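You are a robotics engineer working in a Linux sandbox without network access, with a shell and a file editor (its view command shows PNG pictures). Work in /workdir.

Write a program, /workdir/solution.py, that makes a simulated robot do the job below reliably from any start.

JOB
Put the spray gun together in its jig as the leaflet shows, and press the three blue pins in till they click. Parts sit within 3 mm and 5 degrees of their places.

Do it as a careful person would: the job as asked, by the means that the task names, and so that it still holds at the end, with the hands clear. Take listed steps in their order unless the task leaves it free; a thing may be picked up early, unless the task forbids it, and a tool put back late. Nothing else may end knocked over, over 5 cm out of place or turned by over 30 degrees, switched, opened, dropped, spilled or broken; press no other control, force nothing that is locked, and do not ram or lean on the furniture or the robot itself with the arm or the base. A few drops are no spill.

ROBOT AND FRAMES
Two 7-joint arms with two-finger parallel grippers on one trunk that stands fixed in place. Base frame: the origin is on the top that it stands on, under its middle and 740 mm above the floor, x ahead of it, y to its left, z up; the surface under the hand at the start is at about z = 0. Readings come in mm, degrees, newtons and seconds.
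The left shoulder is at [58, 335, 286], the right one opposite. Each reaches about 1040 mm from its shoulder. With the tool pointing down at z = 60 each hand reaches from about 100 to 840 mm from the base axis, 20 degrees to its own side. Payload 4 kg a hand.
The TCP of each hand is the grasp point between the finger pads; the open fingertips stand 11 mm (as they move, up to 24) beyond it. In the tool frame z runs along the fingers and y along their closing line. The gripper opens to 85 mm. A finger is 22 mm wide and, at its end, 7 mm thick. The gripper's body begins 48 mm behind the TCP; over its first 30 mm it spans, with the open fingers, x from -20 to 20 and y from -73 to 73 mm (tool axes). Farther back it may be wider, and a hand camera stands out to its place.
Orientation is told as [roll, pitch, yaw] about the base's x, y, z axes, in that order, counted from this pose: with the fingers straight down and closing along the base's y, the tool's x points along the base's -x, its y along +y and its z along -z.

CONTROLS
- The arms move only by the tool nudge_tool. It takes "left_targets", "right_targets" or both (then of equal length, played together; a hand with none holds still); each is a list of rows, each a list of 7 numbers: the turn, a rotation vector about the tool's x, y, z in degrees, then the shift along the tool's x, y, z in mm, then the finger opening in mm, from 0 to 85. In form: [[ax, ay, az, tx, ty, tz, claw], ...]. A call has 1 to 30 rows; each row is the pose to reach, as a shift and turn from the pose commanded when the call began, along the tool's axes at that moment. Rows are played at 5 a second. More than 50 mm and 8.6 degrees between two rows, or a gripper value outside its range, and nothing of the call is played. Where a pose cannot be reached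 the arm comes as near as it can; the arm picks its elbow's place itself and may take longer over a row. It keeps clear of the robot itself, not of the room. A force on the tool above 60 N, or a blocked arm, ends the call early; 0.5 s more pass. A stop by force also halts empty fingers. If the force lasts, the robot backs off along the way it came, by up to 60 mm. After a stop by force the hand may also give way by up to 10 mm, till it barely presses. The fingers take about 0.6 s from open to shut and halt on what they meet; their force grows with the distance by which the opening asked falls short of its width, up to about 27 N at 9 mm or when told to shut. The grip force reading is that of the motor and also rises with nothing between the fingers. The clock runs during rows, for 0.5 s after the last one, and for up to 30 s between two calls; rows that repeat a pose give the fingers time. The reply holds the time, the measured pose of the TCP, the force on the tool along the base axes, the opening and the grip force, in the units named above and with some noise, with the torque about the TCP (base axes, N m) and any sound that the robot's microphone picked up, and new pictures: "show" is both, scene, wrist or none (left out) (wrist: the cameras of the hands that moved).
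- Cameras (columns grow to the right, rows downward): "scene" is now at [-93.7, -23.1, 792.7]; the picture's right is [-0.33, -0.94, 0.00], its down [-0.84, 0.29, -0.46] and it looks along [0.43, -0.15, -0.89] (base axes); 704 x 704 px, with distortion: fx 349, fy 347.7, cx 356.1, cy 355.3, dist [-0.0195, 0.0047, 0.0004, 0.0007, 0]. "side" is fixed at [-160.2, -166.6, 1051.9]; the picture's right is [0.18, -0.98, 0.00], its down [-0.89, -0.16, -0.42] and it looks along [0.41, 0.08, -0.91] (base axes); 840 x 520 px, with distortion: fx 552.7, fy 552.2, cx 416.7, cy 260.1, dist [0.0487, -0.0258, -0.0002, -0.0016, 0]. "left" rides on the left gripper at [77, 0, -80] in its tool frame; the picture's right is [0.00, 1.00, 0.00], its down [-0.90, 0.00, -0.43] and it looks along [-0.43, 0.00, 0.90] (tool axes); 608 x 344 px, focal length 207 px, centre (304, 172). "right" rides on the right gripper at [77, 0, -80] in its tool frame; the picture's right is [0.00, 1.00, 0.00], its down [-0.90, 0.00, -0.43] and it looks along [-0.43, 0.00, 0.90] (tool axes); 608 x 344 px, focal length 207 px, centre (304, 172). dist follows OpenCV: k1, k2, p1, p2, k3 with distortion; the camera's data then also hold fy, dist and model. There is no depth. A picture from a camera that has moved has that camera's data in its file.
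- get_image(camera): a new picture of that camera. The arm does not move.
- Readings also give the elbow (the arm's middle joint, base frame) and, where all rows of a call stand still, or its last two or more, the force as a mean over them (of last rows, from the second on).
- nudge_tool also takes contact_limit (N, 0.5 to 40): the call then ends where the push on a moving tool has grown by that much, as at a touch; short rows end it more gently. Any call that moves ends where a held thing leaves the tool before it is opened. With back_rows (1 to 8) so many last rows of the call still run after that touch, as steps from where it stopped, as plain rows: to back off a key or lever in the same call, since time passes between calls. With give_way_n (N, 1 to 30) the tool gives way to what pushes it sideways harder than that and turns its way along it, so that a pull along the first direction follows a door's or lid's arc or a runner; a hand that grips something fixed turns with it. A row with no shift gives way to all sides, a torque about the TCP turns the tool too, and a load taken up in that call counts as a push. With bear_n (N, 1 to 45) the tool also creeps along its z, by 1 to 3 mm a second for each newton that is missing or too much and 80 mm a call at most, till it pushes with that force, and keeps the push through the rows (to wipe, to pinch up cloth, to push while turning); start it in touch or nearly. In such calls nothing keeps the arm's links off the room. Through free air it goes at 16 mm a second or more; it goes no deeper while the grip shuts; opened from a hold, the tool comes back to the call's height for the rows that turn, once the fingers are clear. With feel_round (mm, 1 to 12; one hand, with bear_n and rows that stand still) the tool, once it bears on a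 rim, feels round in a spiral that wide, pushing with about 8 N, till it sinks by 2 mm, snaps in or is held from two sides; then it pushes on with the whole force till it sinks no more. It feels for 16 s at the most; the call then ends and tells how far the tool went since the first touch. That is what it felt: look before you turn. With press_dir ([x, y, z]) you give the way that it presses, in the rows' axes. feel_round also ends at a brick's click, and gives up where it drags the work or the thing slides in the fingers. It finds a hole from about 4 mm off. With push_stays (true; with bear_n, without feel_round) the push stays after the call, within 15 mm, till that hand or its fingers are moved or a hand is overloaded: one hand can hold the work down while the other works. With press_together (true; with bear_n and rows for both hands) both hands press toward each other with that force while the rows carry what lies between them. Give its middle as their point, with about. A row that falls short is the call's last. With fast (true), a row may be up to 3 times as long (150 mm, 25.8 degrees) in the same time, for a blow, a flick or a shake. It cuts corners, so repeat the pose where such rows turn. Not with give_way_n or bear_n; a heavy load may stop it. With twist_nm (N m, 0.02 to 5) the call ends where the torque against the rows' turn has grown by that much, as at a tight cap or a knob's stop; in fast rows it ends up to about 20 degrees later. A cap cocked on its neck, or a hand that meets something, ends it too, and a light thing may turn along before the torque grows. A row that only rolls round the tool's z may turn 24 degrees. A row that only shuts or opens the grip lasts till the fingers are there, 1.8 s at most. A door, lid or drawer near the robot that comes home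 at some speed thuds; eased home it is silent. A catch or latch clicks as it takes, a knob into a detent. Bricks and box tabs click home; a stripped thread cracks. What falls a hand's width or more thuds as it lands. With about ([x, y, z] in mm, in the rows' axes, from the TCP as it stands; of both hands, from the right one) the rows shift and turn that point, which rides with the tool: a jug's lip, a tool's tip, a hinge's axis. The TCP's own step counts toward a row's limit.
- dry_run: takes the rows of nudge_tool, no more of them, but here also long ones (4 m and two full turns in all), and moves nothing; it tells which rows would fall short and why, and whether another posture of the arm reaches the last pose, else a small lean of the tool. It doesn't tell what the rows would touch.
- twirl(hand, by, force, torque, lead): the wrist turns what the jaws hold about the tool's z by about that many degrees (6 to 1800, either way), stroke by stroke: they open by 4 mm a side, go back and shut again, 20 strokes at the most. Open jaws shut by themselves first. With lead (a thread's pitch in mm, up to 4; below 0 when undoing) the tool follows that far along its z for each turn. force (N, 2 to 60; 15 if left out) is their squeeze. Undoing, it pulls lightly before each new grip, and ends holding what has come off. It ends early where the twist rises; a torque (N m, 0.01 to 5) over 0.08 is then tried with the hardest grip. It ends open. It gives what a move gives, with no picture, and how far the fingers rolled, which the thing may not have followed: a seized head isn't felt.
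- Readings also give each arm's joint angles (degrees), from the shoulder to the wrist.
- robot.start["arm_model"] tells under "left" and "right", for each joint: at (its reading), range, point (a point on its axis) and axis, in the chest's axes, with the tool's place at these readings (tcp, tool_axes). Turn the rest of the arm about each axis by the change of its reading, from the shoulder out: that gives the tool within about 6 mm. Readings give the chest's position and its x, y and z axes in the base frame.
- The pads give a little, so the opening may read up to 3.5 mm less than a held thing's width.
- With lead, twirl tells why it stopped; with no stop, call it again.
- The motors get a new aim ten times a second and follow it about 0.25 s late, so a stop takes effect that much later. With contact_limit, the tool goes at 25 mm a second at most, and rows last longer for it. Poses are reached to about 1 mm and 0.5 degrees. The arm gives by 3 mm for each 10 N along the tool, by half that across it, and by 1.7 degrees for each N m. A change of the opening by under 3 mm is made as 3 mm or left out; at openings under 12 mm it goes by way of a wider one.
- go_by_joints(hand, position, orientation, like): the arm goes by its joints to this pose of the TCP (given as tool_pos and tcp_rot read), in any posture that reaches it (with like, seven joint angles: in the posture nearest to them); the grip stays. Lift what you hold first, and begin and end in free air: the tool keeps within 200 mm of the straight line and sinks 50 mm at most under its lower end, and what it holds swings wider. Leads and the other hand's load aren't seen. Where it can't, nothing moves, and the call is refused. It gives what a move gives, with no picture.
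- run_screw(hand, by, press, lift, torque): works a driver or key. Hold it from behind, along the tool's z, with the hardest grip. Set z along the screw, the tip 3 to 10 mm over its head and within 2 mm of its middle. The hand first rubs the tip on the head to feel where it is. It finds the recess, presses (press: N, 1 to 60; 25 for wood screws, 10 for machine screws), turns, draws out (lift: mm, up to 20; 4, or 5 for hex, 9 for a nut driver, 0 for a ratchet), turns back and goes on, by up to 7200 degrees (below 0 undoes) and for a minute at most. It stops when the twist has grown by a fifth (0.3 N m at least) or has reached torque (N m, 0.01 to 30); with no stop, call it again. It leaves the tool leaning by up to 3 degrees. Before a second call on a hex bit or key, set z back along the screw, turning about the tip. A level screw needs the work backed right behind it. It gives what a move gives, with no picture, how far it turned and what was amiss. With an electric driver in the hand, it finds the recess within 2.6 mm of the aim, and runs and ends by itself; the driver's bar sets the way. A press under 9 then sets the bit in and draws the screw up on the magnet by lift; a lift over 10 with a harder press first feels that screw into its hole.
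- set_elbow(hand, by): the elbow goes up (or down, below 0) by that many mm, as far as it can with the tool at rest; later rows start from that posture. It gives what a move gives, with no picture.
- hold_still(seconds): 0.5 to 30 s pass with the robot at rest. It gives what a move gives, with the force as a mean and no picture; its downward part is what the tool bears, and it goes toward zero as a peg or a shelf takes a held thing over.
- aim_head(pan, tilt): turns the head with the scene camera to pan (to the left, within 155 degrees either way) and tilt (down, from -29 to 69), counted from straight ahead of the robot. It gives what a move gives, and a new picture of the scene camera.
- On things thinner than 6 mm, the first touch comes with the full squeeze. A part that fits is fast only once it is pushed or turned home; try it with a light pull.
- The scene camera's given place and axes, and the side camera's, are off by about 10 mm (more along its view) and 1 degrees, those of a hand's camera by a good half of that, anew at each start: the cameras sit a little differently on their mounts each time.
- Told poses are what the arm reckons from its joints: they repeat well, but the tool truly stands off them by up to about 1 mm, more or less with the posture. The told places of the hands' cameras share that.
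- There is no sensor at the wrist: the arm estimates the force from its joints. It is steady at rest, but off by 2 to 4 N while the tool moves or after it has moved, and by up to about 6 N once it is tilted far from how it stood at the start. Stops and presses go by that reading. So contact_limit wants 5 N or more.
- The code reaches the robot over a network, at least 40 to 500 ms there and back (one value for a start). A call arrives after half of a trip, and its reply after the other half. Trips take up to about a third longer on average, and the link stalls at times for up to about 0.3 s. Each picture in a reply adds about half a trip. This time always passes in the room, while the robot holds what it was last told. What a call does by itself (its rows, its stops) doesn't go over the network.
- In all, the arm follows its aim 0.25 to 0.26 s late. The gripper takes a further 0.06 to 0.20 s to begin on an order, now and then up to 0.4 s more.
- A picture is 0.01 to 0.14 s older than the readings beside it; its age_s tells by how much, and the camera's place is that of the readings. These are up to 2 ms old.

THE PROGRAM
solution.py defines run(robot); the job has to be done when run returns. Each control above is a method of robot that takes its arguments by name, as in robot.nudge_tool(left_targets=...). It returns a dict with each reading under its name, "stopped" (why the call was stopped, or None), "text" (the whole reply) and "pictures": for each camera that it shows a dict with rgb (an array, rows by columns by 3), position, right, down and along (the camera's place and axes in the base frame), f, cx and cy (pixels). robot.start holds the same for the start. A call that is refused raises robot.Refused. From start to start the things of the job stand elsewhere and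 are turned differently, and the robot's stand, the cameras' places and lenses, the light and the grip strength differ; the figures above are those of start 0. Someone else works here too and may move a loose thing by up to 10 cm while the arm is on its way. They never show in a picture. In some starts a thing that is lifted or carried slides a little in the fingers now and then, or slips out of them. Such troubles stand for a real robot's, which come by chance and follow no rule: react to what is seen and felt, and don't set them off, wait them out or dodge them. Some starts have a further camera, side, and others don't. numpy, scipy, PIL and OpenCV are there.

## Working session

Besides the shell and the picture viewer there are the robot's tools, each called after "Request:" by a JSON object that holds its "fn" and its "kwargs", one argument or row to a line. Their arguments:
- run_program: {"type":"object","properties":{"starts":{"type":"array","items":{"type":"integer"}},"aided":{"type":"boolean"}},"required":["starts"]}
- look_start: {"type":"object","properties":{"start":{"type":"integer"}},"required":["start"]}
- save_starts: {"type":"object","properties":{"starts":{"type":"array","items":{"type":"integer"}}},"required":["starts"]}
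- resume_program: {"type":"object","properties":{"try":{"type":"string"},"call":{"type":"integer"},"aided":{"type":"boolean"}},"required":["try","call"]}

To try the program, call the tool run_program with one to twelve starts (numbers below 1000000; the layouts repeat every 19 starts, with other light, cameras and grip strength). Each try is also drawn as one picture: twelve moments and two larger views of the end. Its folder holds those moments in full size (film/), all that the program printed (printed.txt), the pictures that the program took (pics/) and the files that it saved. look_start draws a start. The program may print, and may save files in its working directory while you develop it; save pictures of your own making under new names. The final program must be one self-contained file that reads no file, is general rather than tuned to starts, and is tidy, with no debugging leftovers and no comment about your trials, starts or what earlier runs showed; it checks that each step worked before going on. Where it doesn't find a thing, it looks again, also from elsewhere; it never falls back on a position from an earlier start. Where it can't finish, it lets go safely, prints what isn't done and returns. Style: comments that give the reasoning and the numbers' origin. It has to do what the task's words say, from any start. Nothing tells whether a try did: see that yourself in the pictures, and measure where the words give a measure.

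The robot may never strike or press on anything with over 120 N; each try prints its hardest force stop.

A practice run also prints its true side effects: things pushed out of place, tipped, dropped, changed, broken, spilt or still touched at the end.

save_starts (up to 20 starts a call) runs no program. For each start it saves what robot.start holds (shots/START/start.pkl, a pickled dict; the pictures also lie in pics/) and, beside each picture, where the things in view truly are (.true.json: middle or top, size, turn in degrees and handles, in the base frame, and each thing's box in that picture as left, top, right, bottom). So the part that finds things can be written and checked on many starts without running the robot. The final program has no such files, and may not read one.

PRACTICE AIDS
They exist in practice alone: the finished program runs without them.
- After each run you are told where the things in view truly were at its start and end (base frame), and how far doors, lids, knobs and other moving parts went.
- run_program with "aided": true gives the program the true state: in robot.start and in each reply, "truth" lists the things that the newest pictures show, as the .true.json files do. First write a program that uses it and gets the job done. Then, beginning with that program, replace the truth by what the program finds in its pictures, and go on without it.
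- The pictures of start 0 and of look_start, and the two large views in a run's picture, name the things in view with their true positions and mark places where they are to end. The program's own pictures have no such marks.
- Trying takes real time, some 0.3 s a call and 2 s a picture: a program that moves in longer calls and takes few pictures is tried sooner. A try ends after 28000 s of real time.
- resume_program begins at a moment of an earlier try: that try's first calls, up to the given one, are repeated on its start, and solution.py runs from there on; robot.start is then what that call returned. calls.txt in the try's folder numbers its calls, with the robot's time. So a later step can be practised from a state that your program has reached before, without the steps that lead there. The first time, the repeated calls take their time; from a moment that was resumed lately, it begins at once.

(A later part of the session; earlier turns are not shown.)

Request:
{"fn": "run_program", "kwargs": {
  "starts": [0,2,3,4,5,6],
  "aided": true
}}

```text
start 0: the program ran to its end; ended at 660 s after 238 calls; force stops 0; side effects: none; picture: runs/010_start0/film.png
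truly, at the start (base frame, mm): safety catch middle [162.0, -141.0, 10.0], turned 101.0 degrees; trigger middle [322.0, 221.0, 10.0], turned 88.0 degrees; gun valve middle [471.0, 55.0, 10.0], turned -91.0 degrees; gun cover middle [264.0, -448.0, 7.0], turned 7.0 degrees; trigger spring middle [507.0, 132.0, 25.0], turned -95.0 degrees; push pin middle [326.0, 29.0, 6.0], turned -3.0 degrees; push pin middle [101.0, 185.0, 6.0], turned 50.0 degrees; push pin middle [112.0, 47.0, 6.0], turned -118.0 degrees; gun shell middle [364.0, -199.0, 20.0], turned -90.0 degrees; leaflet middle [609.0, -291.0, 133.0], turned -85.0 degrees; pump manifold middle [440.0, 330.0, 28.0], turned -90.0 degrees; parts block middle [485.0, 134.0, 11.0], turned -95.0 degrees; plunger seal middle [340.0, 277.0, 5.0], turned -90.0 degrees; plunger seal middle [340.0, 341.0, 5.0], turned -90.0 degrees; plunger seal middle [340.0, 405.0, 5.0], turned -90.0 degrees; brass ring middle [270.0, 277.0, 5.0], turned -90.0 degrees
truly, at the end (base frame, mm): safety catch middle [298.0, -226.0, 19.0], turned -91.0 degrees; trigger middle [354.0, -198.0, 20.0], turned -90.0 degrees; gun valve middle [349.0, -177.0, 20.0], turned -90.0 degrees; gun cover middle [364.0, -198.0, 27.0], turned -90.0 degrees; trigger spring middle [420.0, -179.0, 20.0], turned -90.0 degrees; push pin middle [423.0, -125.0, 25.0], turned 159.0 degrees; push pin middle [101.0, 185.0, 6.0], turned 50.0 degrees; push pin middle [99.0, -140.0, 5.0], turned 165.0 degrees; gun shell middle [364.0, -199.0, 20.0], turned -90.0 degrees
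p
      TRUTH push pin [429, -260, 63, -102, 0]
Trying again: the pin 2 doesn't go down to its place.
  #216 622s r go (120.6,-128.5,120.8|30,0,60) q[79,59,48,108,-33,98,-155]  heard=snap
      TRUTH push pin [101, -140, 105, 121, 90]
  #217 623s r go (120.2,-128.1,70.2|30,0,60) q[78,64,45,108,-37,94,-154]  heard=snap
      TRUTH push pin [100, -139, 55, 121, 90]
    fit v218 PIN [-0.7  0.  -0.1 -0.  -1.9  0. ] 0.61/28
  #219 627s r nu (120.7,-127.9,22.5|30,0,62) gap 11.5 F[-3, -2, 2]  heard=snap
      TRUTH push pin [100, -140, 8, 113, 92]
  #220 628s r nu (120.7,-127.9,22.5|30,0,62) gap 17.8 F[-3, -2, 2]  heard=snap
      TRUTH push pin [99, -140, 5, 165, 78]
  #221 631s r nu (134.4,-120.2,58.4|30,0,62) gap 85.1 F[-2, -4, -1]  heard=snap
    fit v222 PIN [-0.3  0.2 -0.   0.4] 0.88/33
    options (110.8,-133.3,5.7|[  -0.    -0.  -149.6]) 120 lD0:6.1 rD0:6.6 lD1:7.1 rD1:11.8
  #223 635s r go (305.0,-501.2,269.8|23,0,16) q[39,28,90,108,-13,77,-101]  heard=snap
  #224 638s r go (172.5,-640.3,340.1|20,0,0) q[6,17,98,99,-17,84,-66]  heard=snap
  #225 645s l go (448.2,201.5,186.7|188,-0,14) q[65,19,53,117,-16,39,-11]  heard=snap
  #226 652s l go (69.0,-157.5,64.0|210,0,25) q[101,51,1,80,20,67,-141]  heard=snap
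    fit v227 PIN [-0.5 -0.  -0.  -0.4] 0.94/35
    options (110.3,-133.6,5.7|[  -0.    -0.  -148.9]) 0 lD0:3.0 lD1:4.1 rD0:9.7 lF2:14.4
Trying again: the arm finds no free way.
    options (110.3,-133.6,5.7|[  -0.    -0.  -148.9]) 120 lD1:4.1 lD0:7.0 rD0:9.7 lF2:14.4
  #228 655s l go (69.2,-157.6,64.1|210,0,25) q[101,51,1,80,20,67,-141]  heard=snap
    fit v229 PIN [-0.6  0.1 -0.  -1. ] 0.94/34
    options (110.3,-133.8,5.7|[  -0.    -0.  -149.5]) 0 lD1:4.1 lD0:7.1 rD0:9.6 lF2:14.4
Trying again: the arm finds no free way.
    options (110.3,-133.8,5.7|[  -0.    -0.  -149.5]) 120 lD0:7.1 lD1:8.1 rD0:9.6 lF2:14.4
  #230 657s l go (69.2,-157.5,64.1|210,0,25) q[101,51,1,80,20,67,-141]  heard=snap
    fit v231 PIN [-0.6  0.  -0.  -0.7] 0.91/35
    options (110.3,-133.6,5.7|[  -0.    -0.  -149.2]) 0 lD0:7.0 lD1:8.1 rD0:9.6 lF2:14.4
Trying again: the arm finds no free way.
    options (110.3,-133.6,5.7|[  -0.    -0.  -149.2]) 120 lD1:8.1 rD0:9.6 lD0:11.0 lF2:14.4
  #232 660s l go (69.2,-157.5,64.1|210,0,25) q[101,51,1,80,20,67,-141]  heard=snap
    fit v233 PIN [-0.7 -0.  -0.   0. ] 0.91/34
    options (110.1,-133.6,5.7|[  -0.    -0.  -148.5]) 0 lD1:8.1 rD0:9.7 lD0:11.0 lF2:14.4
Trying again: the arm finds no free way.
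GAVE UP the arm finds no free way
real 754

start 2: the program ran to its end; ended at 1122 s after 450 calls; force stops 0; side effects: none; picture: runs/010_start2/film.png
truly, at the start (base frame, mm): safety catch middle [184.0, 5.0, 10.0], turned -108.0 degrees; trigger middle [502.0, -62.0, 10.0], turned 2.0 degrees; gun valve middle [377.0, 95.0, 10.0], turned -90.0 degrees; gun cover middle [315.0, -458.0, 7.0], turned 113.0 degrees; trigger spring middle [373.0, 127.0, 25.0], turned -109.0 degrees; push pin middle [93.0, 79.0, 6.0], turned 55.0 degrees; push pin middle [191.0, 238.0, 6.0], turned 106.0 degrees; push pin middle [168.0, -136.0, 6.0], turned 172.0 degrees; leaflet middle [629.0, -150.0, 133.0], turned -90.0 degrees; parts block middle [352.0, 134.0, 11.0], turned -109.0 degrees; gun shell middle [364.0, -149.0, 20.0], turned -90.0 degrees; pump manifold middle [440.0, 380.0, 28.0], turned -90.0 degrees; plunger seal middle [340.0, 327.0, 5.0], turned -90.0 degrees; brass ring middle [270.0, 327.0, 5.0], turned -90.0 degrees; plunger seal middle [340.0, 391.0, 5.0], turned -90.0 degrees; brass ring middle [270.0, 391.0, 5.0], turned -90.0 degrees
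truly, at the end (base frame, mm): safety catch middle [298.0, -177.0, 19.0], turned -90.0 degrees; trigger middle [354.0, -149.0, 20.0], turned -89.0 degrees; gun valve middle [351.0, -125.0, 19.0], turned -89.0 degrees; gun cover middle [365.0, -149.0, 31.0], turned -89.0 degrees; trigger spring middle [420.0, -128.0, 20.0], turned -90.0 degrees; push pin middle [260.0, -381.0, 5.0], turned -134.0 degrees; push pin middle [191.0, 238.0, 6.0], turned 106.0 degrees; push pin middle [423.0, -75.0, 27.0], turned -96.0 degrees; gun shell middle [364.0, -149.0, 20.0], turned -90.0 degrees; leaflet middle [629.0, -150.0, 133.0], turned -90.0 degrees
v426 PIN [-0.1 -0.  -0.  -0.  -0.2  0. ] 0.21/29
    fit v426 PLATE+GUN [-1.3 -1.5  0.2  1.6 -0.2 -0.2  0.   0.8] 0.00/0 0.24/410
  #427 1086s l nu (418.7,-194.8,72.9|-49,0,-38) gap 11.5 F[1, 0, 2] stopped in row 6 (left hand): the force on the tool changed by as much as was asked; the commanded pose now li heard=snap
  #428 1087s l nu (418.4,-195.7,83.0|-49,0,-37) gap 11.5 F[2, -1, 0]  heard=snap
    fit v429 PIN [-0.1  0.  -0.  -0.  -0.3  0. ] 0.21/29
    fit v429 PLATE+GUN [-1.  -1.3  0.1  1.5 -0.1 -0.1  0.   0.8] 0.00/0 0.25/405
  #430 1090s l nu (418.3,-195.9,73.4|-49,0,-37) gap 11.5 F[2, -1, 4] stopped in row 6 (left hand): the force on the tool changed by as much as was asked; the commanded pose now li heard=snap
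  #431 1091s l nu (418.5,-196.7,82.6|-49,0,-37) gap 11.5 F[4, -1, 0]  heard=snap
Trying again: the pin 2 doesn't go down to its place.
   REFUSED go_by_joints [ 249. -361.   73.] [  67.   56.  -24.   99.  132.   40. -135.] go_by_joints was refused: it found no way there; nothing moved
   REFUSED go_by_joints [ 249. -361.  123.] [  53.   58.  -49.   99.  124.   51. -113.] go_by_joints was refused: it found no way there; nothing moved
   REFUSED go_by_joints [ 266. -345.  124.] [ 38.  60. -61.  96. 107.  37. -74.] go_by_joints was refused: it found no way there; nothing moved
   REFUSED go_by_joints [ 283. -328.  125.] [ 31.  65. -70.  85.  74.  42. -20.] go_by_joints was refused: it found no way there; nothing moved
   REFUSED go_by_joints [ 300. -312.  126.] [ 33.  66. -69.  70.  52.  56.  18.] go_by_joints was refused: it found no way there; nothing moved
   REFUSED go_by_joints [ 317. -296.  127.] [ 41.  64. -57.  55.  37.  69.  46.] go_by_joints was refused: it found no way there; nothing moved
  #432 1102s l go (333.5,-279.2,128.2|35,0,8) q[47,66,-53,44,40,81,64]  heard=snap
      TRUTH push pin [332, -279, 99, 176, 34]
  #433 1113s l go (249.8,-361.5,72.0|120,-0,52) q[65,58,-28,98,131,42,-132]  heard=snap
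      TRUTH push pin [260, -379, 51, -134, 78]
    fit v434 PIN [-1.1  0.  -0.1 -0.  -2.8  0. ] 0.66/29
  #435 1117s l nu (249.5,-361.6,25.0|120,0,55) gap 11.5 F[0, -2, 2]  heard=snap
      TRUTH push pin [260, -380, 5, -137, 81]
  #436 1118s l nu (249.6,-361.6,25.2|120,0,55) gap 17.6 F[0, -2, 2]  heard=snap
      TRUTH push pin [260, -381, 5, -134, 79]
  #437 1121s l nu (241.9,-348.9,62.4|120,-0,55) gap 84.8 F[1, 0, 1]  heard=snap
    fit v438 PIN [-0.5  0.3 -0.  -0.6] 0.91/32
GAVE UP the pin 2 doesn't go down to its place
real 1317

start 3: the program ran to its end; ended at 501 s after 179 calls; force stops 0; side effects: none; picture: runs/010_start3/film.png
truly, at the start (base frame, mm): safety catch middle [226.0, -46.0, 10.0], turned -39.0 degrees; trigger middle [192.0, -191.0, 10.0], turned 160.0 degrees; gun valve middle [374.0, 78.0, 10.0], turned -92.0 degrees; gun cover middle [205.0, -502.0, 7.0], turned 14.0 degrees; trigger spring middle [359.0, 107.0, 25.0], turned -108.0 degrees; push pin middle [380.0, -59.0, 6.0], turned -135.0 degrees; push pin middle [325.0, 216.0, 6.0], turned 153.0 degrees; push pin middle [166.0, 78.0, 6.0], turned 174.0 degrees; leaflet middle [610.0, -220.0, 133.0], turned -94.0 degrees; pump manifold middle [440.0, 330.0, 28.0], turned -90.0 degrees; plunger seal middle [340.0, 277.0, 5.0], turned -90.0 degrees; plunger seal middle [340.0, 341.0, 5.0], turned -90.0 degrees; gun shell middle [364.0, -199.0, 20.0], turned -90.0 degrees; plunger seal middle [340.0, 405.0, 5.0], turned -90.0 degrees; parts block middle [338.0, 114.0, 11.0], turned -108.0 degrees; brass ring middle [270.0, 277.0, 5.0], turned -90.0 degrees
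truly, at the end (base frame, mm): safety catch middle [297.0, -226.0, 19.0], turned -90.0 degrees; trigger middle [353.0, -199.0, 20.0], turned -90.0 degrees; gun valve middle [374.0, 78.0, 10.0], turned -92.0 degrees; gun cover middle [205.0, -502.0, 7.0], turned 14.0 degrees; trigger spring middle [181.0, -20.0, 13.0], turned -72.0 degrees; push pin middle [380.0, -59.0, 6.0], turned -135.0 degrees; push pin middle [325.0, 216.0, 6.0], turned 153.0 degrees; push pin middle [166.0, 78.0, 6.0], turned 174.0 degrees; gun shell middle [364.0, -199.0, 20.0], turned -90.0 degrees; leaflet middle [610.0, -220.0, 133.0], turned -94.0 degrees; parts block middle [338.0, 114.0, 11.0], turned -109.0 degrees; ceramic plunger middle [340.0, 851.0, 20.0], turned -90.0 degrees; brass ring middle [270.0, 405.0, 5.0], turned -90.0 degrees; plunger seal middle [340.0, 405.0, 5.0], turned -90.0 degrees
,56.4|-60,0,25) q[-19,44,-15,104,-13,50,137] 
  #153 434s r go (447.5,-329.7,56.1|-60,0,25) q[-24,44,-15,102,-10,52,139] 
    coil v154 (542.7,-216.7,5.5|[  -0.    -0.  -105.3]) 0.45
    options (542.7,-216.7,5.5|[  -0.    -0.  -105.3]) 0 rD0:inf rD1:inf lD0:inf lD1:inf
Trying again: no hand can take the spring as it lies.
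    options (542.7,-216.7,5.5|[  -0.    -0.  -105.3]) 120 rD0:inf rD1:inf lD0:inf lD1:inf
  #155 439s r go (482.3,-265.0,109.5|231,0,25) q[7,27,18,125,-65,33,116] 
  #156 441s r go (499.5,-233.2,110.9|197,0,25) q[39,28,39,129,-83,21,87] 
  #157 443s r go (507.6,-217.1,61.5|180,-0,25) q[53,41,48,128,-103,22,79] 
    coil v158 (578.0,-256.3,5.5|[ -0.   -0.  -94.8]) 0.36
    coil v158 (578.0,-256.2,5.5|[ -0.   -0.  -94.8]) 0.36
    options (340.1,131.2,25.5|[  -0.    -0.  -109.5]) 120 rD1:4.8 lD0:8.4 lD1:8.4 rD0:13.0
  #159 452s r go (350.2,53.3,77.0|180,0,25) q[103,48,56,113,-38,27,-30] 
  #160 454s r go (305.3,131.5,81.9|180,-0,25) q[102,46,42,101,-10,33,-65] 
    coil v161 (469.3,55.1,5.5|[ -0.  -0. -96.]) 0.31
    coil v161 (379.1,1.2,5.5|[  -0.    -0.  -171.3]) 0.29
    coil v161 (471.3,109.9,5.5|[ -0.   -0.  -94.1]) 0.3
  #162 462s r go (246.2,-211.5,196.6|189,0,14) q[128,41,135,143,-38,60,38] 
  #163 468s r go (172.7,-640.2,339.8|200,0,-0) q[8,14,96,99,-14,82,110] 
    options (363.0,-198.2,-0.0|[ -0.   -0.  -90.2]) 120 rD1:4.4 lD0:9.6 lD1:9.6 rD0:12.4
  #170 484s r go (380.5,-256.9,103.3|134,0,21) q[76,32,60,135,-22,22,-48] 
  #171 487s r go (345.9,-168.4,56.6|120,0,25) q[84,43,47,126,-12,30,-93] 
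    coil v172 (459.6,-155.2,11.5|[  0.    0.  -88.2]) 0.5
    coil v172 (459.7,-162.4,11.5|[  0.    0.  -88.2]) 0.48
    options (459.6,-155.2,11.5|[  0.    0.  -88.2]) 0 rD1:4.5 lD0:9.7 lD1:9.7 rD0:12.5
  #173 490s r go (358.3,-167.0,59.4|137,0,22) q[83,40,49,131,-19,20,-68] 
  #174 492s r go (371.3,-165.7,61.4|154,0,20) q[71,33,37,134,-7,11,-60] 
  #175 494s r go (383.9,-164.2,63.9|171,0,17) q[54,29,22,134,10,7,-54] 
  #176 495s r go (396.5,-162.3,66.1|187,0,14) q[31,27,0,131,31,10,-53] 
  #177 498s r go (421.6,-159.7,71.0|221,0,8) q[-1,34,-34,121,39,26,-20] 
  #178 501s r go (459.9,-155.1,78.2|-88,-0,0) q[-6,44,-46,105,41,49,31] 
    coil v179 (459.6,-155.2,11.5|[  0.    0.  -88.2]) 0.0
    coil v179 (428.7,-290.2,11.5|[ 0.   0.  -1.6]) 0.32
    coil v179 (429.1,-290.0,11.5|[  0.    0.  167.4]) 0.31
    coil v179 (460.6,-237.6,11.5|[ 0.   0.  -0.4]) 0.3
Trying again: the spring has been moved.
GAVE UP the spring has been moved
real 537

start 4: the program ran to its end; ended at 74 s after 26 calls; force stops 0; side effects: none; picture: runs/010_start4/film.png
truly, at the start (base frame, mm): safety catch middle [122.0, 219.0, 10.0], turned 76.0 degrees; trigger middle [340.0, 42.0, 10.0], turned -77.0 degrees; gun valve middle [377.0, 95.0, 10.0], turned -90.0 degrees; gun cover middle [295.0, -458.0, 7.0], turned 172.0 degrees; trigger spring middle [414.0, 173.0, 25.0], turned -87.0 degrees; push pin middle [163.0, -131.0, 6.0], turned 63.0 degrees; push pin middle [101.0, 118.0, 6.0], turned 128.0 degrees; push pin middle [377.0, 274.0, 6.0], turned -67.0 degrees; pump manifold middle [440.0, 380.0, 28.0], turned -90.0 degrees; leaflet middle [602.0, -133.0, 133.0], turned -90.0 degrees; plunger seal middle [340.0, 455.0, 5.0], turned -90.0 degrees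; plunger seal middle [340.0, 391.0, 5.0], turned -90.0 degrees; gun shell middle [364.0, -149.0, 20.0], turned -90.0 degrees; plunger seal middle [340.0, 327.0, 5.0], turned -90.0 degrees; leaflet middle [629.0, 620.0, 133.0], turned -90.0 degrees; brass ring middle [270.0, 455.0, 5.0], turned -90.0 degrees
truly, at the end (base frame, mm): safety catch middle [122.0, 219.0, 10.0], turned 76.0 degrees; trigger middle [340.0, 42.0, 10.0], turned -77.0 degrees; gun valve middle [377.0, 95.0, 10.0], turned -90.0 degrees; gun cover middle [295.0, -458.0, 7.0], turned 172.0 degrees; trigger spring middle [414.0, 173.0, 25.0], turned -87.0 degrees; push pin middle [163.0, -131.0, 6.0], turned 63.0 degrees; push pin middle [101.0, 118.0, 6.0], turned 128.0 degrees; push pin middle [377.0, 274.0, 6.0], turned -67.0 degrees; brass ring middle [270.0, 327.0, 5.0], turned -90.0 degrees; brass ring middle [270.0, 391.0, 5.0], turned -90.0 degrees; plunger seal middle [340.0, 327.0, 5.0], turned -90.0 degrees; parts block middle [392.0, 172.0, 11.0], turned -87.0 degrees; plunger seal middle [340.0, 391.0, 5.0], turned -90.0 degrees; brass ring middle [270.0, 455.0, 5.0], turned -90.0 degrees; plunger seal middle [340.0, 455.0, 5.0], turned -90.0 degrees; pump manifold middle [440.0, 380.0, 28.0], turned -90.0 degrees
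t (7.5,-0.3,1.1|[-0.4 -0.1 -0.1]) jig (364.7,-147.9,0.0|[ -0.   -0.  -90.1])
===== safety catch: checkpoint 0 at call 12
    options (145.6,220.3,0.0|[ 0.   0.  73.5]) 120 rD0:2.3 rF3:14.9 rF5:16.8 rF7:19.0
  #13 54s r go (149.6,186.8,73.0|-60,-0,25) q[48,43,-31,108,6,17,46] 
    fit v14 CATCH [0.4 0.6 0.  0. ] 0.98/62
    options (134.8,222.9,0.0|[ 0.   0.  76.5]) 0 rD0:12.8 rF5:16.8 rF7:19.1 rF11:19.6
Trying again: the arm finds no free way.
    options (134.8,222.9,0.0|[ 0.   0.  76.5]) 120 rD0:16.8 rF5:16.8 rF7:19.1 rF11:19.6
  #15 58s r go (139.3,188.9,73.2|-60,-0,25) q[59,40,-16,109,-28,18,75] 
    fit v16 CATCH [-0.4 -0.   0.  -0.2] 0.98/61
    options (134.6,223.0,0.0|[ 0.   0.  76.3]) 0 rD0:16.8 rF5:16.8 rF7:19.1 rF11:19.6
Trying again: the arm finds no free way.
    options (134.6,223.0,0.0|[ 0.   0.  76.3]) 120 rF5:16.8 rF7:19.1 rF11:19.6 rD0:20.8
  #17 60s r go (139.4,189.0,73.2|-60,-0,25) q[59,40,-16,109,-28,18,75] 
    fit v18 CATCH [-0.3 -0.1  0.   1.3] 1.00/61
    options (134.8,223.0,0.0|[ 0.   0.  76.3]) 0 rF5:16.8 rF7:19.1 rF11:19.6 rD0:20.8
Trying again: the arm finds no free way.
    options (134.8,223.0,0.0|[ 0.   0.  76.3]) 120 rF5:18.8 rF7:19.1 rF11:19.6 rD0:20.8
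  #19 64s r go (139.4,189.0,73.2|-60,-0,25) q[59,40,-16,109,-28,18,75] 
    fit v20 CATCH [-0.3 -0.1  0.  -0.2] 0.98/61
    options (134.8,223.0,0.0|[ 0.   0.  76.3]) 0 rF5:18.8 rF7:19.1 rF11:19.6 rD0:20.8
Trying again: the arm finds no free way.
    options (134.8,223.0,0.0|[ 0.   0.  76.3]) 120 rF7:19.1 rF11:19.6 rD0:20.8 rF5:20.8
  #21 67s r go (139.4,189.0,73.2|-60,-0,25) q[59,40,-16,109,-28,18,75] 
    fit v22 CATCH [-0.3  0.   0.   1.2] 1.00/61
    options (134.8,223.0,0.0|[ 0.   0.  76.2]) 0 rF7:19.1 rF11:19.6 rD0:20.8 rF5:20.8
Trying again: the arm finds no free way.
    options (134.8,223.0,0.0|[ 0.   0.  76.2]) 120 rF11:19.6 rD0:20.8 rF5:20.8 rF7:21.1
  #23 70s r go (139.4,189.0,73.2|-60,-0,25) q[59,40,-16,109,-28,18,75] 
    fit v24 CATCH [-0.2 -0.1  0.  -0.3] 1.00/62
    options (134.8,223.0,0.0|[ 0.   0.  76.2]) 0 rF11:19.6 rD0:20.8 rF5:20.8 rF7:21.1
Trying again: the arm finds no free way.
    options (134.8,223.0,0.0|[ 0.   0.  76.2]) 120 rD0:20.8 rF5:20.8 rF7:21.1 rF11:21.6
  #25 73s r go (139.4,189.0,73.2|-60,-0,25) q[59,40,-16,109,-28,18,75] 
    fit v26 CATCH [-0.2 -0.1  0.   1.3] 0.98/61
    options (134.8,223.0,0.0|[ 0.   0.  76.3]) 0 rD0:20.8 rF5:20.8 rF7:21.1 rF11:21.6
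Trying again: the arm finds no free way.
GAVE UP the arm finds no free way
real 76

start 5: the program ran to its end; ended at 1316 s after 387 calls; force stops 0; side effects: none; picture: runs/010_start5/film.png
truly, at the start (base frame, mm): safety catch middle [355.0, 234.0, 10.0], turned -20.0 degrees; trigger middle [109.0, -8.0, 10.0], turned -30.0 degrees; gun valve middle [327.0, 95.0, 10.0], turned -90.0 degrees; gun cover middle [286.0, -426.0, 7.0], turned -117.0 degrees; trigger spring middle [335.0, 111.0, 25.0], turned -64.0 degrees; push pin middle [230.0, 250.0, 6.0], turned 161.0 degrees; push pin middle [182.0, -33.0, 6.0], turned 121.0 degrees; push pin middle [463.0, 245.0, 6.0], turned -93.0 degrees; pump manifold middle [390.0, 380.0, 28.0], turned -90.0 degrees; leaflet middle [551.0, -78.0, 133.0], turned -92.0 degrees; parts block middle [315.0, 102.0, 11.0], turned -64.0 degrees; plunger seal middle [290.0, 327.0, 5.0], turned -90.0 degrees; gun shell middle [314.0, -149.0, 20.0], turned -90.0 degrees; plunger seal middle [290.0, 391.0, 5.0], turned -90.0 degrees; brass ring middle [220.0, 327.0, 5.0], turned -90.0 degrees; plunger seal middle [290.0, 455.0, 5.0], turned -90.0 degrees
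truly, at the end (base frame, mm): safety catch middle [248.0, -175.0, 19.0], turned -91.0 degrees; trigger middle [304.0, -147.0, 20.0], turned -91.0 degrees; gun valve middle [301.0, -127.0, 20.0], turned -90.0 degrees; gun cover middle [286.0, -426.0, 7.0], turned -117.0 degrees; trigger spring middle [370.0, -129.0, 20.0], turned -90.0 degrees; push pin middle [230.0, 250.0, 6.0], turned 161.0 degrees; push pin middle [182.0, -33.0, 6.0], turned 121.0 degrees; push pin middle [463.0, 245.0, 6.0], turned -93.0 degrees; ceramic plunger middle [290.0, 785.0, 20.0], turned -90.0 degrees; brass ring middle [220.0, 455.0, 5.0], turned -90.0 degrees; ceramic plunger middle [290.0, 843.0, 20.0], turned -90.0 degrees; plunger seal middle [290.0, 455.0, 5.0], turned -90.0 degrees; brass ring middle [220.0, 391.0, 5.0], turned -90.0 degrees; plunger seal middle [290.0, 391.0, 5.0], turned -90.0 degrees
23,-4,119,-23,55,141] 
    options (490.5,183.3,0.0|[0. 0. 0.]) 120 lF5:24.4 rD0:inf lD0:inf rF1:inf
  #362 1219s l go (447.2,129.4,145.9|60,0,25) q[11,33,0,99,-28,60,126] 
    fit v363 BRASS [0. 0. 0. 0.] 0.00/76
    options (110.5,-216.7,0.0|[0. 0. 0.]) 120 lF3:17.8 lF5:18.6 rD0:inf lD0:inf
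  #364 1225s l go (101.1,-211.5,109.5|60,0,55) q[81,46,27,124,-112,66,156] 
    options (110.5,-16.7,0.0|[0. 0. 0.]) 120 lD0:2.2 rD0:11.2 lF6:14.3 lF1:15.3
  #366 1230s l go (79.0,-83.4,146.1|30,0,25) q[96,27,36,117,-54,54,125] 
    options (110.5,183.3,0.0|[0. 0. 0.]) 120 rD0:8.0 rF1:17.5 rF6:17.5 lF2:18.1
  #368 1239s l go (406.3,419.3,271.7|56,-0,9) q[-57,21,-52,97,10,76,127] 
      TRUTH leaflet [579, 620, 133, -90, 0]
  #369 1244s l go (173.0,640.1,340.0|70,-0,0) q[-134,28,-96,96,28,88,146] 
  #370 1251s r go (423.8,-186.0,232.0|172,0,14) q[-22,18,-62,112,33,54,-65] 
      TRUTH leaflet [551, -78, 133, -92, 0]
  #371 1258s r go (20.9,116.7,145.9|150,0,25) q[98,42,-14,83,26,78,-151] 
    options (680.5,183.3,0.0|[0. 0. 0.]) 120 rD0:inf lD0:inf rF1:inf rF2:inf
  #373 1266s r go (435.6,-247.0,242.6|175,0,12) q[-37,17,-66,112,28,53,-46] 
  #374 1273s r go (173.0,-640.3,339.7|200,-0,0) q[-135,21,-88,96,21,84,65] 
  #375 1287s l go (548.3,223.1,188.6|-60,-0,-20) q[-12,27,-19,100,-12,43,-117] 
      TRUTH leaflet [579, 620, 133, -90, 0]
      TRUTH leaflet [551, -78, 133, -92, 0]
      TRUTH leaflet [579, 620, 133, -90, 0]
    options (680.5,-216.7,0.0|[0. 0. 0.]) 120 rD0:inf lD0:inf rF1:inf rF2:inf
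  #377 1295s l go (172.9,640.0,339.6|-20,0,0) q[-136,18,-84,96,18,82,-111] 
  #378 1300s r go (585.4,-361.0,132.6|240,-0,40) q[-44,44,-29,99,-32,40,108] 
      TRUTH leaflet [551, -78, 133, -92, 0]
    options (680.5,-416.7,0.0|[0. 0. 0.]) 120 rD0:inf lD0:inf rF1:inf rF2:inf
  #380 1304s r go (590.4,-516.5,146.4|210,0,25) q[-42,37,-17,94,-18,39,73] 
    options (490.5,-416.7,0.0|[0. 0. 0.]) 120 rD0:4.9 rF1:14.4 rF6:14.4 rF3:16.3
  #382 1307s r go (400.5,-517.0,146.3|210,-0,25) q[-67,23,-25,122,-27,33,97] 
    options (300.5,-416.7,0.0|[0. 0. 0.]) 120 rD0:8.6 rF6:18.5 rF1:18.5 lF9:23.2
  #384 1311s r go (222.6,-529.9,146.2|240,0,25) q[-93,22,-25,124,-13,52,138] 
    options (110.5,-416.7,0.0|[0. 0. 0.]) 120 rF10:18.9 rF4:19.1 rD0:inf lD0:inf
  #386 1315s r go (33.3,-529.3,145.6|240,0,25) q[-140,27,-44,123,9,61,149] 
    options (110.5,383.3,0.0|[0. 0. 0.]) 120 rD0:inf lD0:inf rF1:inf rF2:inf
Trying again: the arm finds no free way.
GAVE UP the arm finds no free way
real 1270

start 6: the program ran to its end; ended at 659 s after 269 calls; force stops 0; side effects: none; picture: runs/010_start6/film.png
truly, at the start (base frame, mm): safety catch middle [218.0, 24.0, 10.0], turned 117.0 degrees; trigger middle [355.0, 134.0, 10.0], turned -91.0 degrees; gun valve middle [400.0, 165.0, 10.0], turned -89.0 degrees; gun cover middle [307.0, -383.0, 7.0], turned 136.0 degrees; trigger spring middle [329.0, 222.0, 25.0], turned -90.0 degrees; push pin middle [177.0, 294.0, 6.0], turned 2.0 degrees; push pin middle [493.0, 3.0, 6.0], turned -97.0 degrees; push pin middle [145.0, 79.0, 6.0], turned -104.0 degrees; pump manifold middle [440.0, 430.0, 28.0], turned -90.0 degrees; leaflet middle [621.0, -91.0, 133.0], turned -92.0 degrees; plunger seal middle [340.0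, 377.0, 5.0], turned -90.0 degrees; parts block middle [307.0, 222.0, 11.0], turned -90.0 degrees; gun shell middle [364.0, -99.0, 20.0], turned -90.0 degrees; plunger seal middle [340.0, 441.0, 5.0], turned -90.0 degrees; brass ring middle [270.0, 377.0, 5.0], turned -90.0 degrees; brass ring middle [270.0, 441.0, 5.0], turned -90.0 degrees
truly, at the end (base frame, mm): safety catch middle [298.0, -126.0, 19.0], turned -91.0 degrees; trigger middle [354.0, -98.0, 20.0], turned -91.0 degrees; gun valve middle [351.0, -78.0, 20.0], turned -90.0 degrees; gun cover middle [365.0, -99.0, 27.0], turned -90.0 degrees; trigger spring middle [420.0, -80.0, 20.0], turned -90.0 degrees; push pin middle [177.0, 294.0, 6.0], turned 2.0 degrees; push pin middle [424.0, -26.0, 25.0], turned -159.0 degrees; push pin middle [428.0, -162.0, 25.0], turned 75.0 degrees; parts block middle [309.0, 222.0, 11.0], turned -89.0 degrees; brass ring middle [270.0, 377.0, 5.0], turned -90.0 degrees; plunger seal middle [340.0, 377.0, 5.0], turned -90.0 degrees; brass ring middle [270.0, 441.0, 5.0], turned -90.0 degrees; plunger seal middle [340.0, 441.0, 5.0], turned -90.0 degrees; brass ring middle [270.0, 505.0, 5.0], turned -90.0 degrees; plunger seal middle [340.0, 505.0, 5.0], turned -90.0 degrees; pump manifold middle [440.0, 430.0, 28.0], turned -90.0 degrees
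7.5,243.1,89.2|-60,-0,55) q[60,50,11,107,-97,57,150]  heard=snap
  #244 631s r go (207.0,242.8,39.1|-60,-0,55) q[66,58,21,106,-105,66,154]  heard=snap
    fit v245 PIN [ 0.4  0.3 -0.   1.6] 0.91/34
    options (163.8,293.6,5.7|[0.  0.  1.6]) 0 rF2:17.5 rF5:17.8 rF7:20.6 rF10:20.7
Trying again: the arm finds no free way.
    options (163.8,293.6,5.7|[0.  0.  1.6]) 120 rF5:17.8 rF2:19.5 rF7:20.6 rF10:20.7
  #246 635s r go (206.7,242.5,89.2|-60,-0,55) q[60,50,11,107,-97,57,150]  heard=snap
  #247 636s r go (206.8,242.6,39.1|-60,-0,55) q[66,58,21,106,-105,66,155]  heard=snap
    fit v248 PIN [ 0.3  0.4 -0.   1.4] 0.91/34
    options (163.6,293.6,5.7|[0.  0.  1.4]) 0 rF5:17.8 rF2:19.5 rF7:20.6 rF10:20.8
Trying again: the arm finds no free way.
    options (163.6,293.6,5.7|[0.  0.  1.4]) 120 rF2:19.5 rF5:19.8 rF7:20.6 rF10:20.8
  #249 640s r go (206.3,242.7,89.0|-60,-0,55) q[60,50,11,107,-97,57,150]  heard=snap
  #250 642s r go (206.5,242.3,39.0|-60,-0,55) q[66,58,21,106,-105,66,155]  heard=snap
    fit v251 PIN [ 0.4  0.3 -0.   1.6] 0.91/34
    options (163.6,293.7,5.7|[0.  0.  1.6]) 0 rF2:19.5 rF5:19.8 rF7:20.6 rF10:20.8
Trying again: the arm finds no free way.
    options (163.6,293.7,5.7|[0.  0.  1.6]) 120 rF5:19.8 rF7:20.6 rF10:20.8 rF2:21.5
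  #252 648s r go (206.8,242.7,89.3|-60,-0,55) q[60,50,11,107,-97,57,150]  heard=snap
  #253 649s r go (206.7,242.9,39.0|-60,-0,55) q[66,58,21,106,-105,66,154]  heard=snap
    fit v254 PIN [ 0.3  0.3 -0.   1.5] 0.91/34
    options (163.6,293.8,5.7|[0.  0.  1.5]) 0 rF5:19.8 rF7:20.6 rF10:20.8 rF2:21.5
Trying again: the arm finds no free way.
    options (163.6,293.8,5.7|[0.  0.  1.5]) 120 rF7:20.6 rF10:20.8 rF2:21.5 rF5:21.8
  #255 653s r go (206.4,243.2,88.6|-60,-0,55) q[60,50,11,107,-98,57,150]  heard=snap
  #256 654s r go (206.4,242.8,38.7|-60,-0,55) q[66,58,21,106,-105,66,154]  heard=snap
    fit v257 PIN [ 0.4  0.3 -0.   1.6] 0.91/34
    options (163.9,293.7,5.7|[0.  0.  1.6]) 0 rF7:20.6 rF10:20.7 rF2:21.5 rF5:21.8
Trying again: the arm finds no free way.
    options (163.9,293.7,5.7|[0.  0.  1.6]) 120 rF10:20.7 rF2:21.5 rF5:21.8 rF7:22.6
  #258 657s r go (206.7,242.3,89.2|-60,-0,55) q[60,50,11,107,-97,57,150]  heard=snap
  #259 659s r go (207.1,242.9,38.6|-60,-0,55) q[66,58,21,106,-105,66,154]  heard=snap
    fit v260 PIN [ 0.4  0.3 -0.   1.7] 0.91/34
    options (163.7,293.6,5.7|[0.  0.  1.7]) 0 rF10:20.7 rF2:21.5 rF5:21.8 rF7:22.6
Trying again: the arm finds no free way.
GAVE UP the arm finds no free way
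real 807
```

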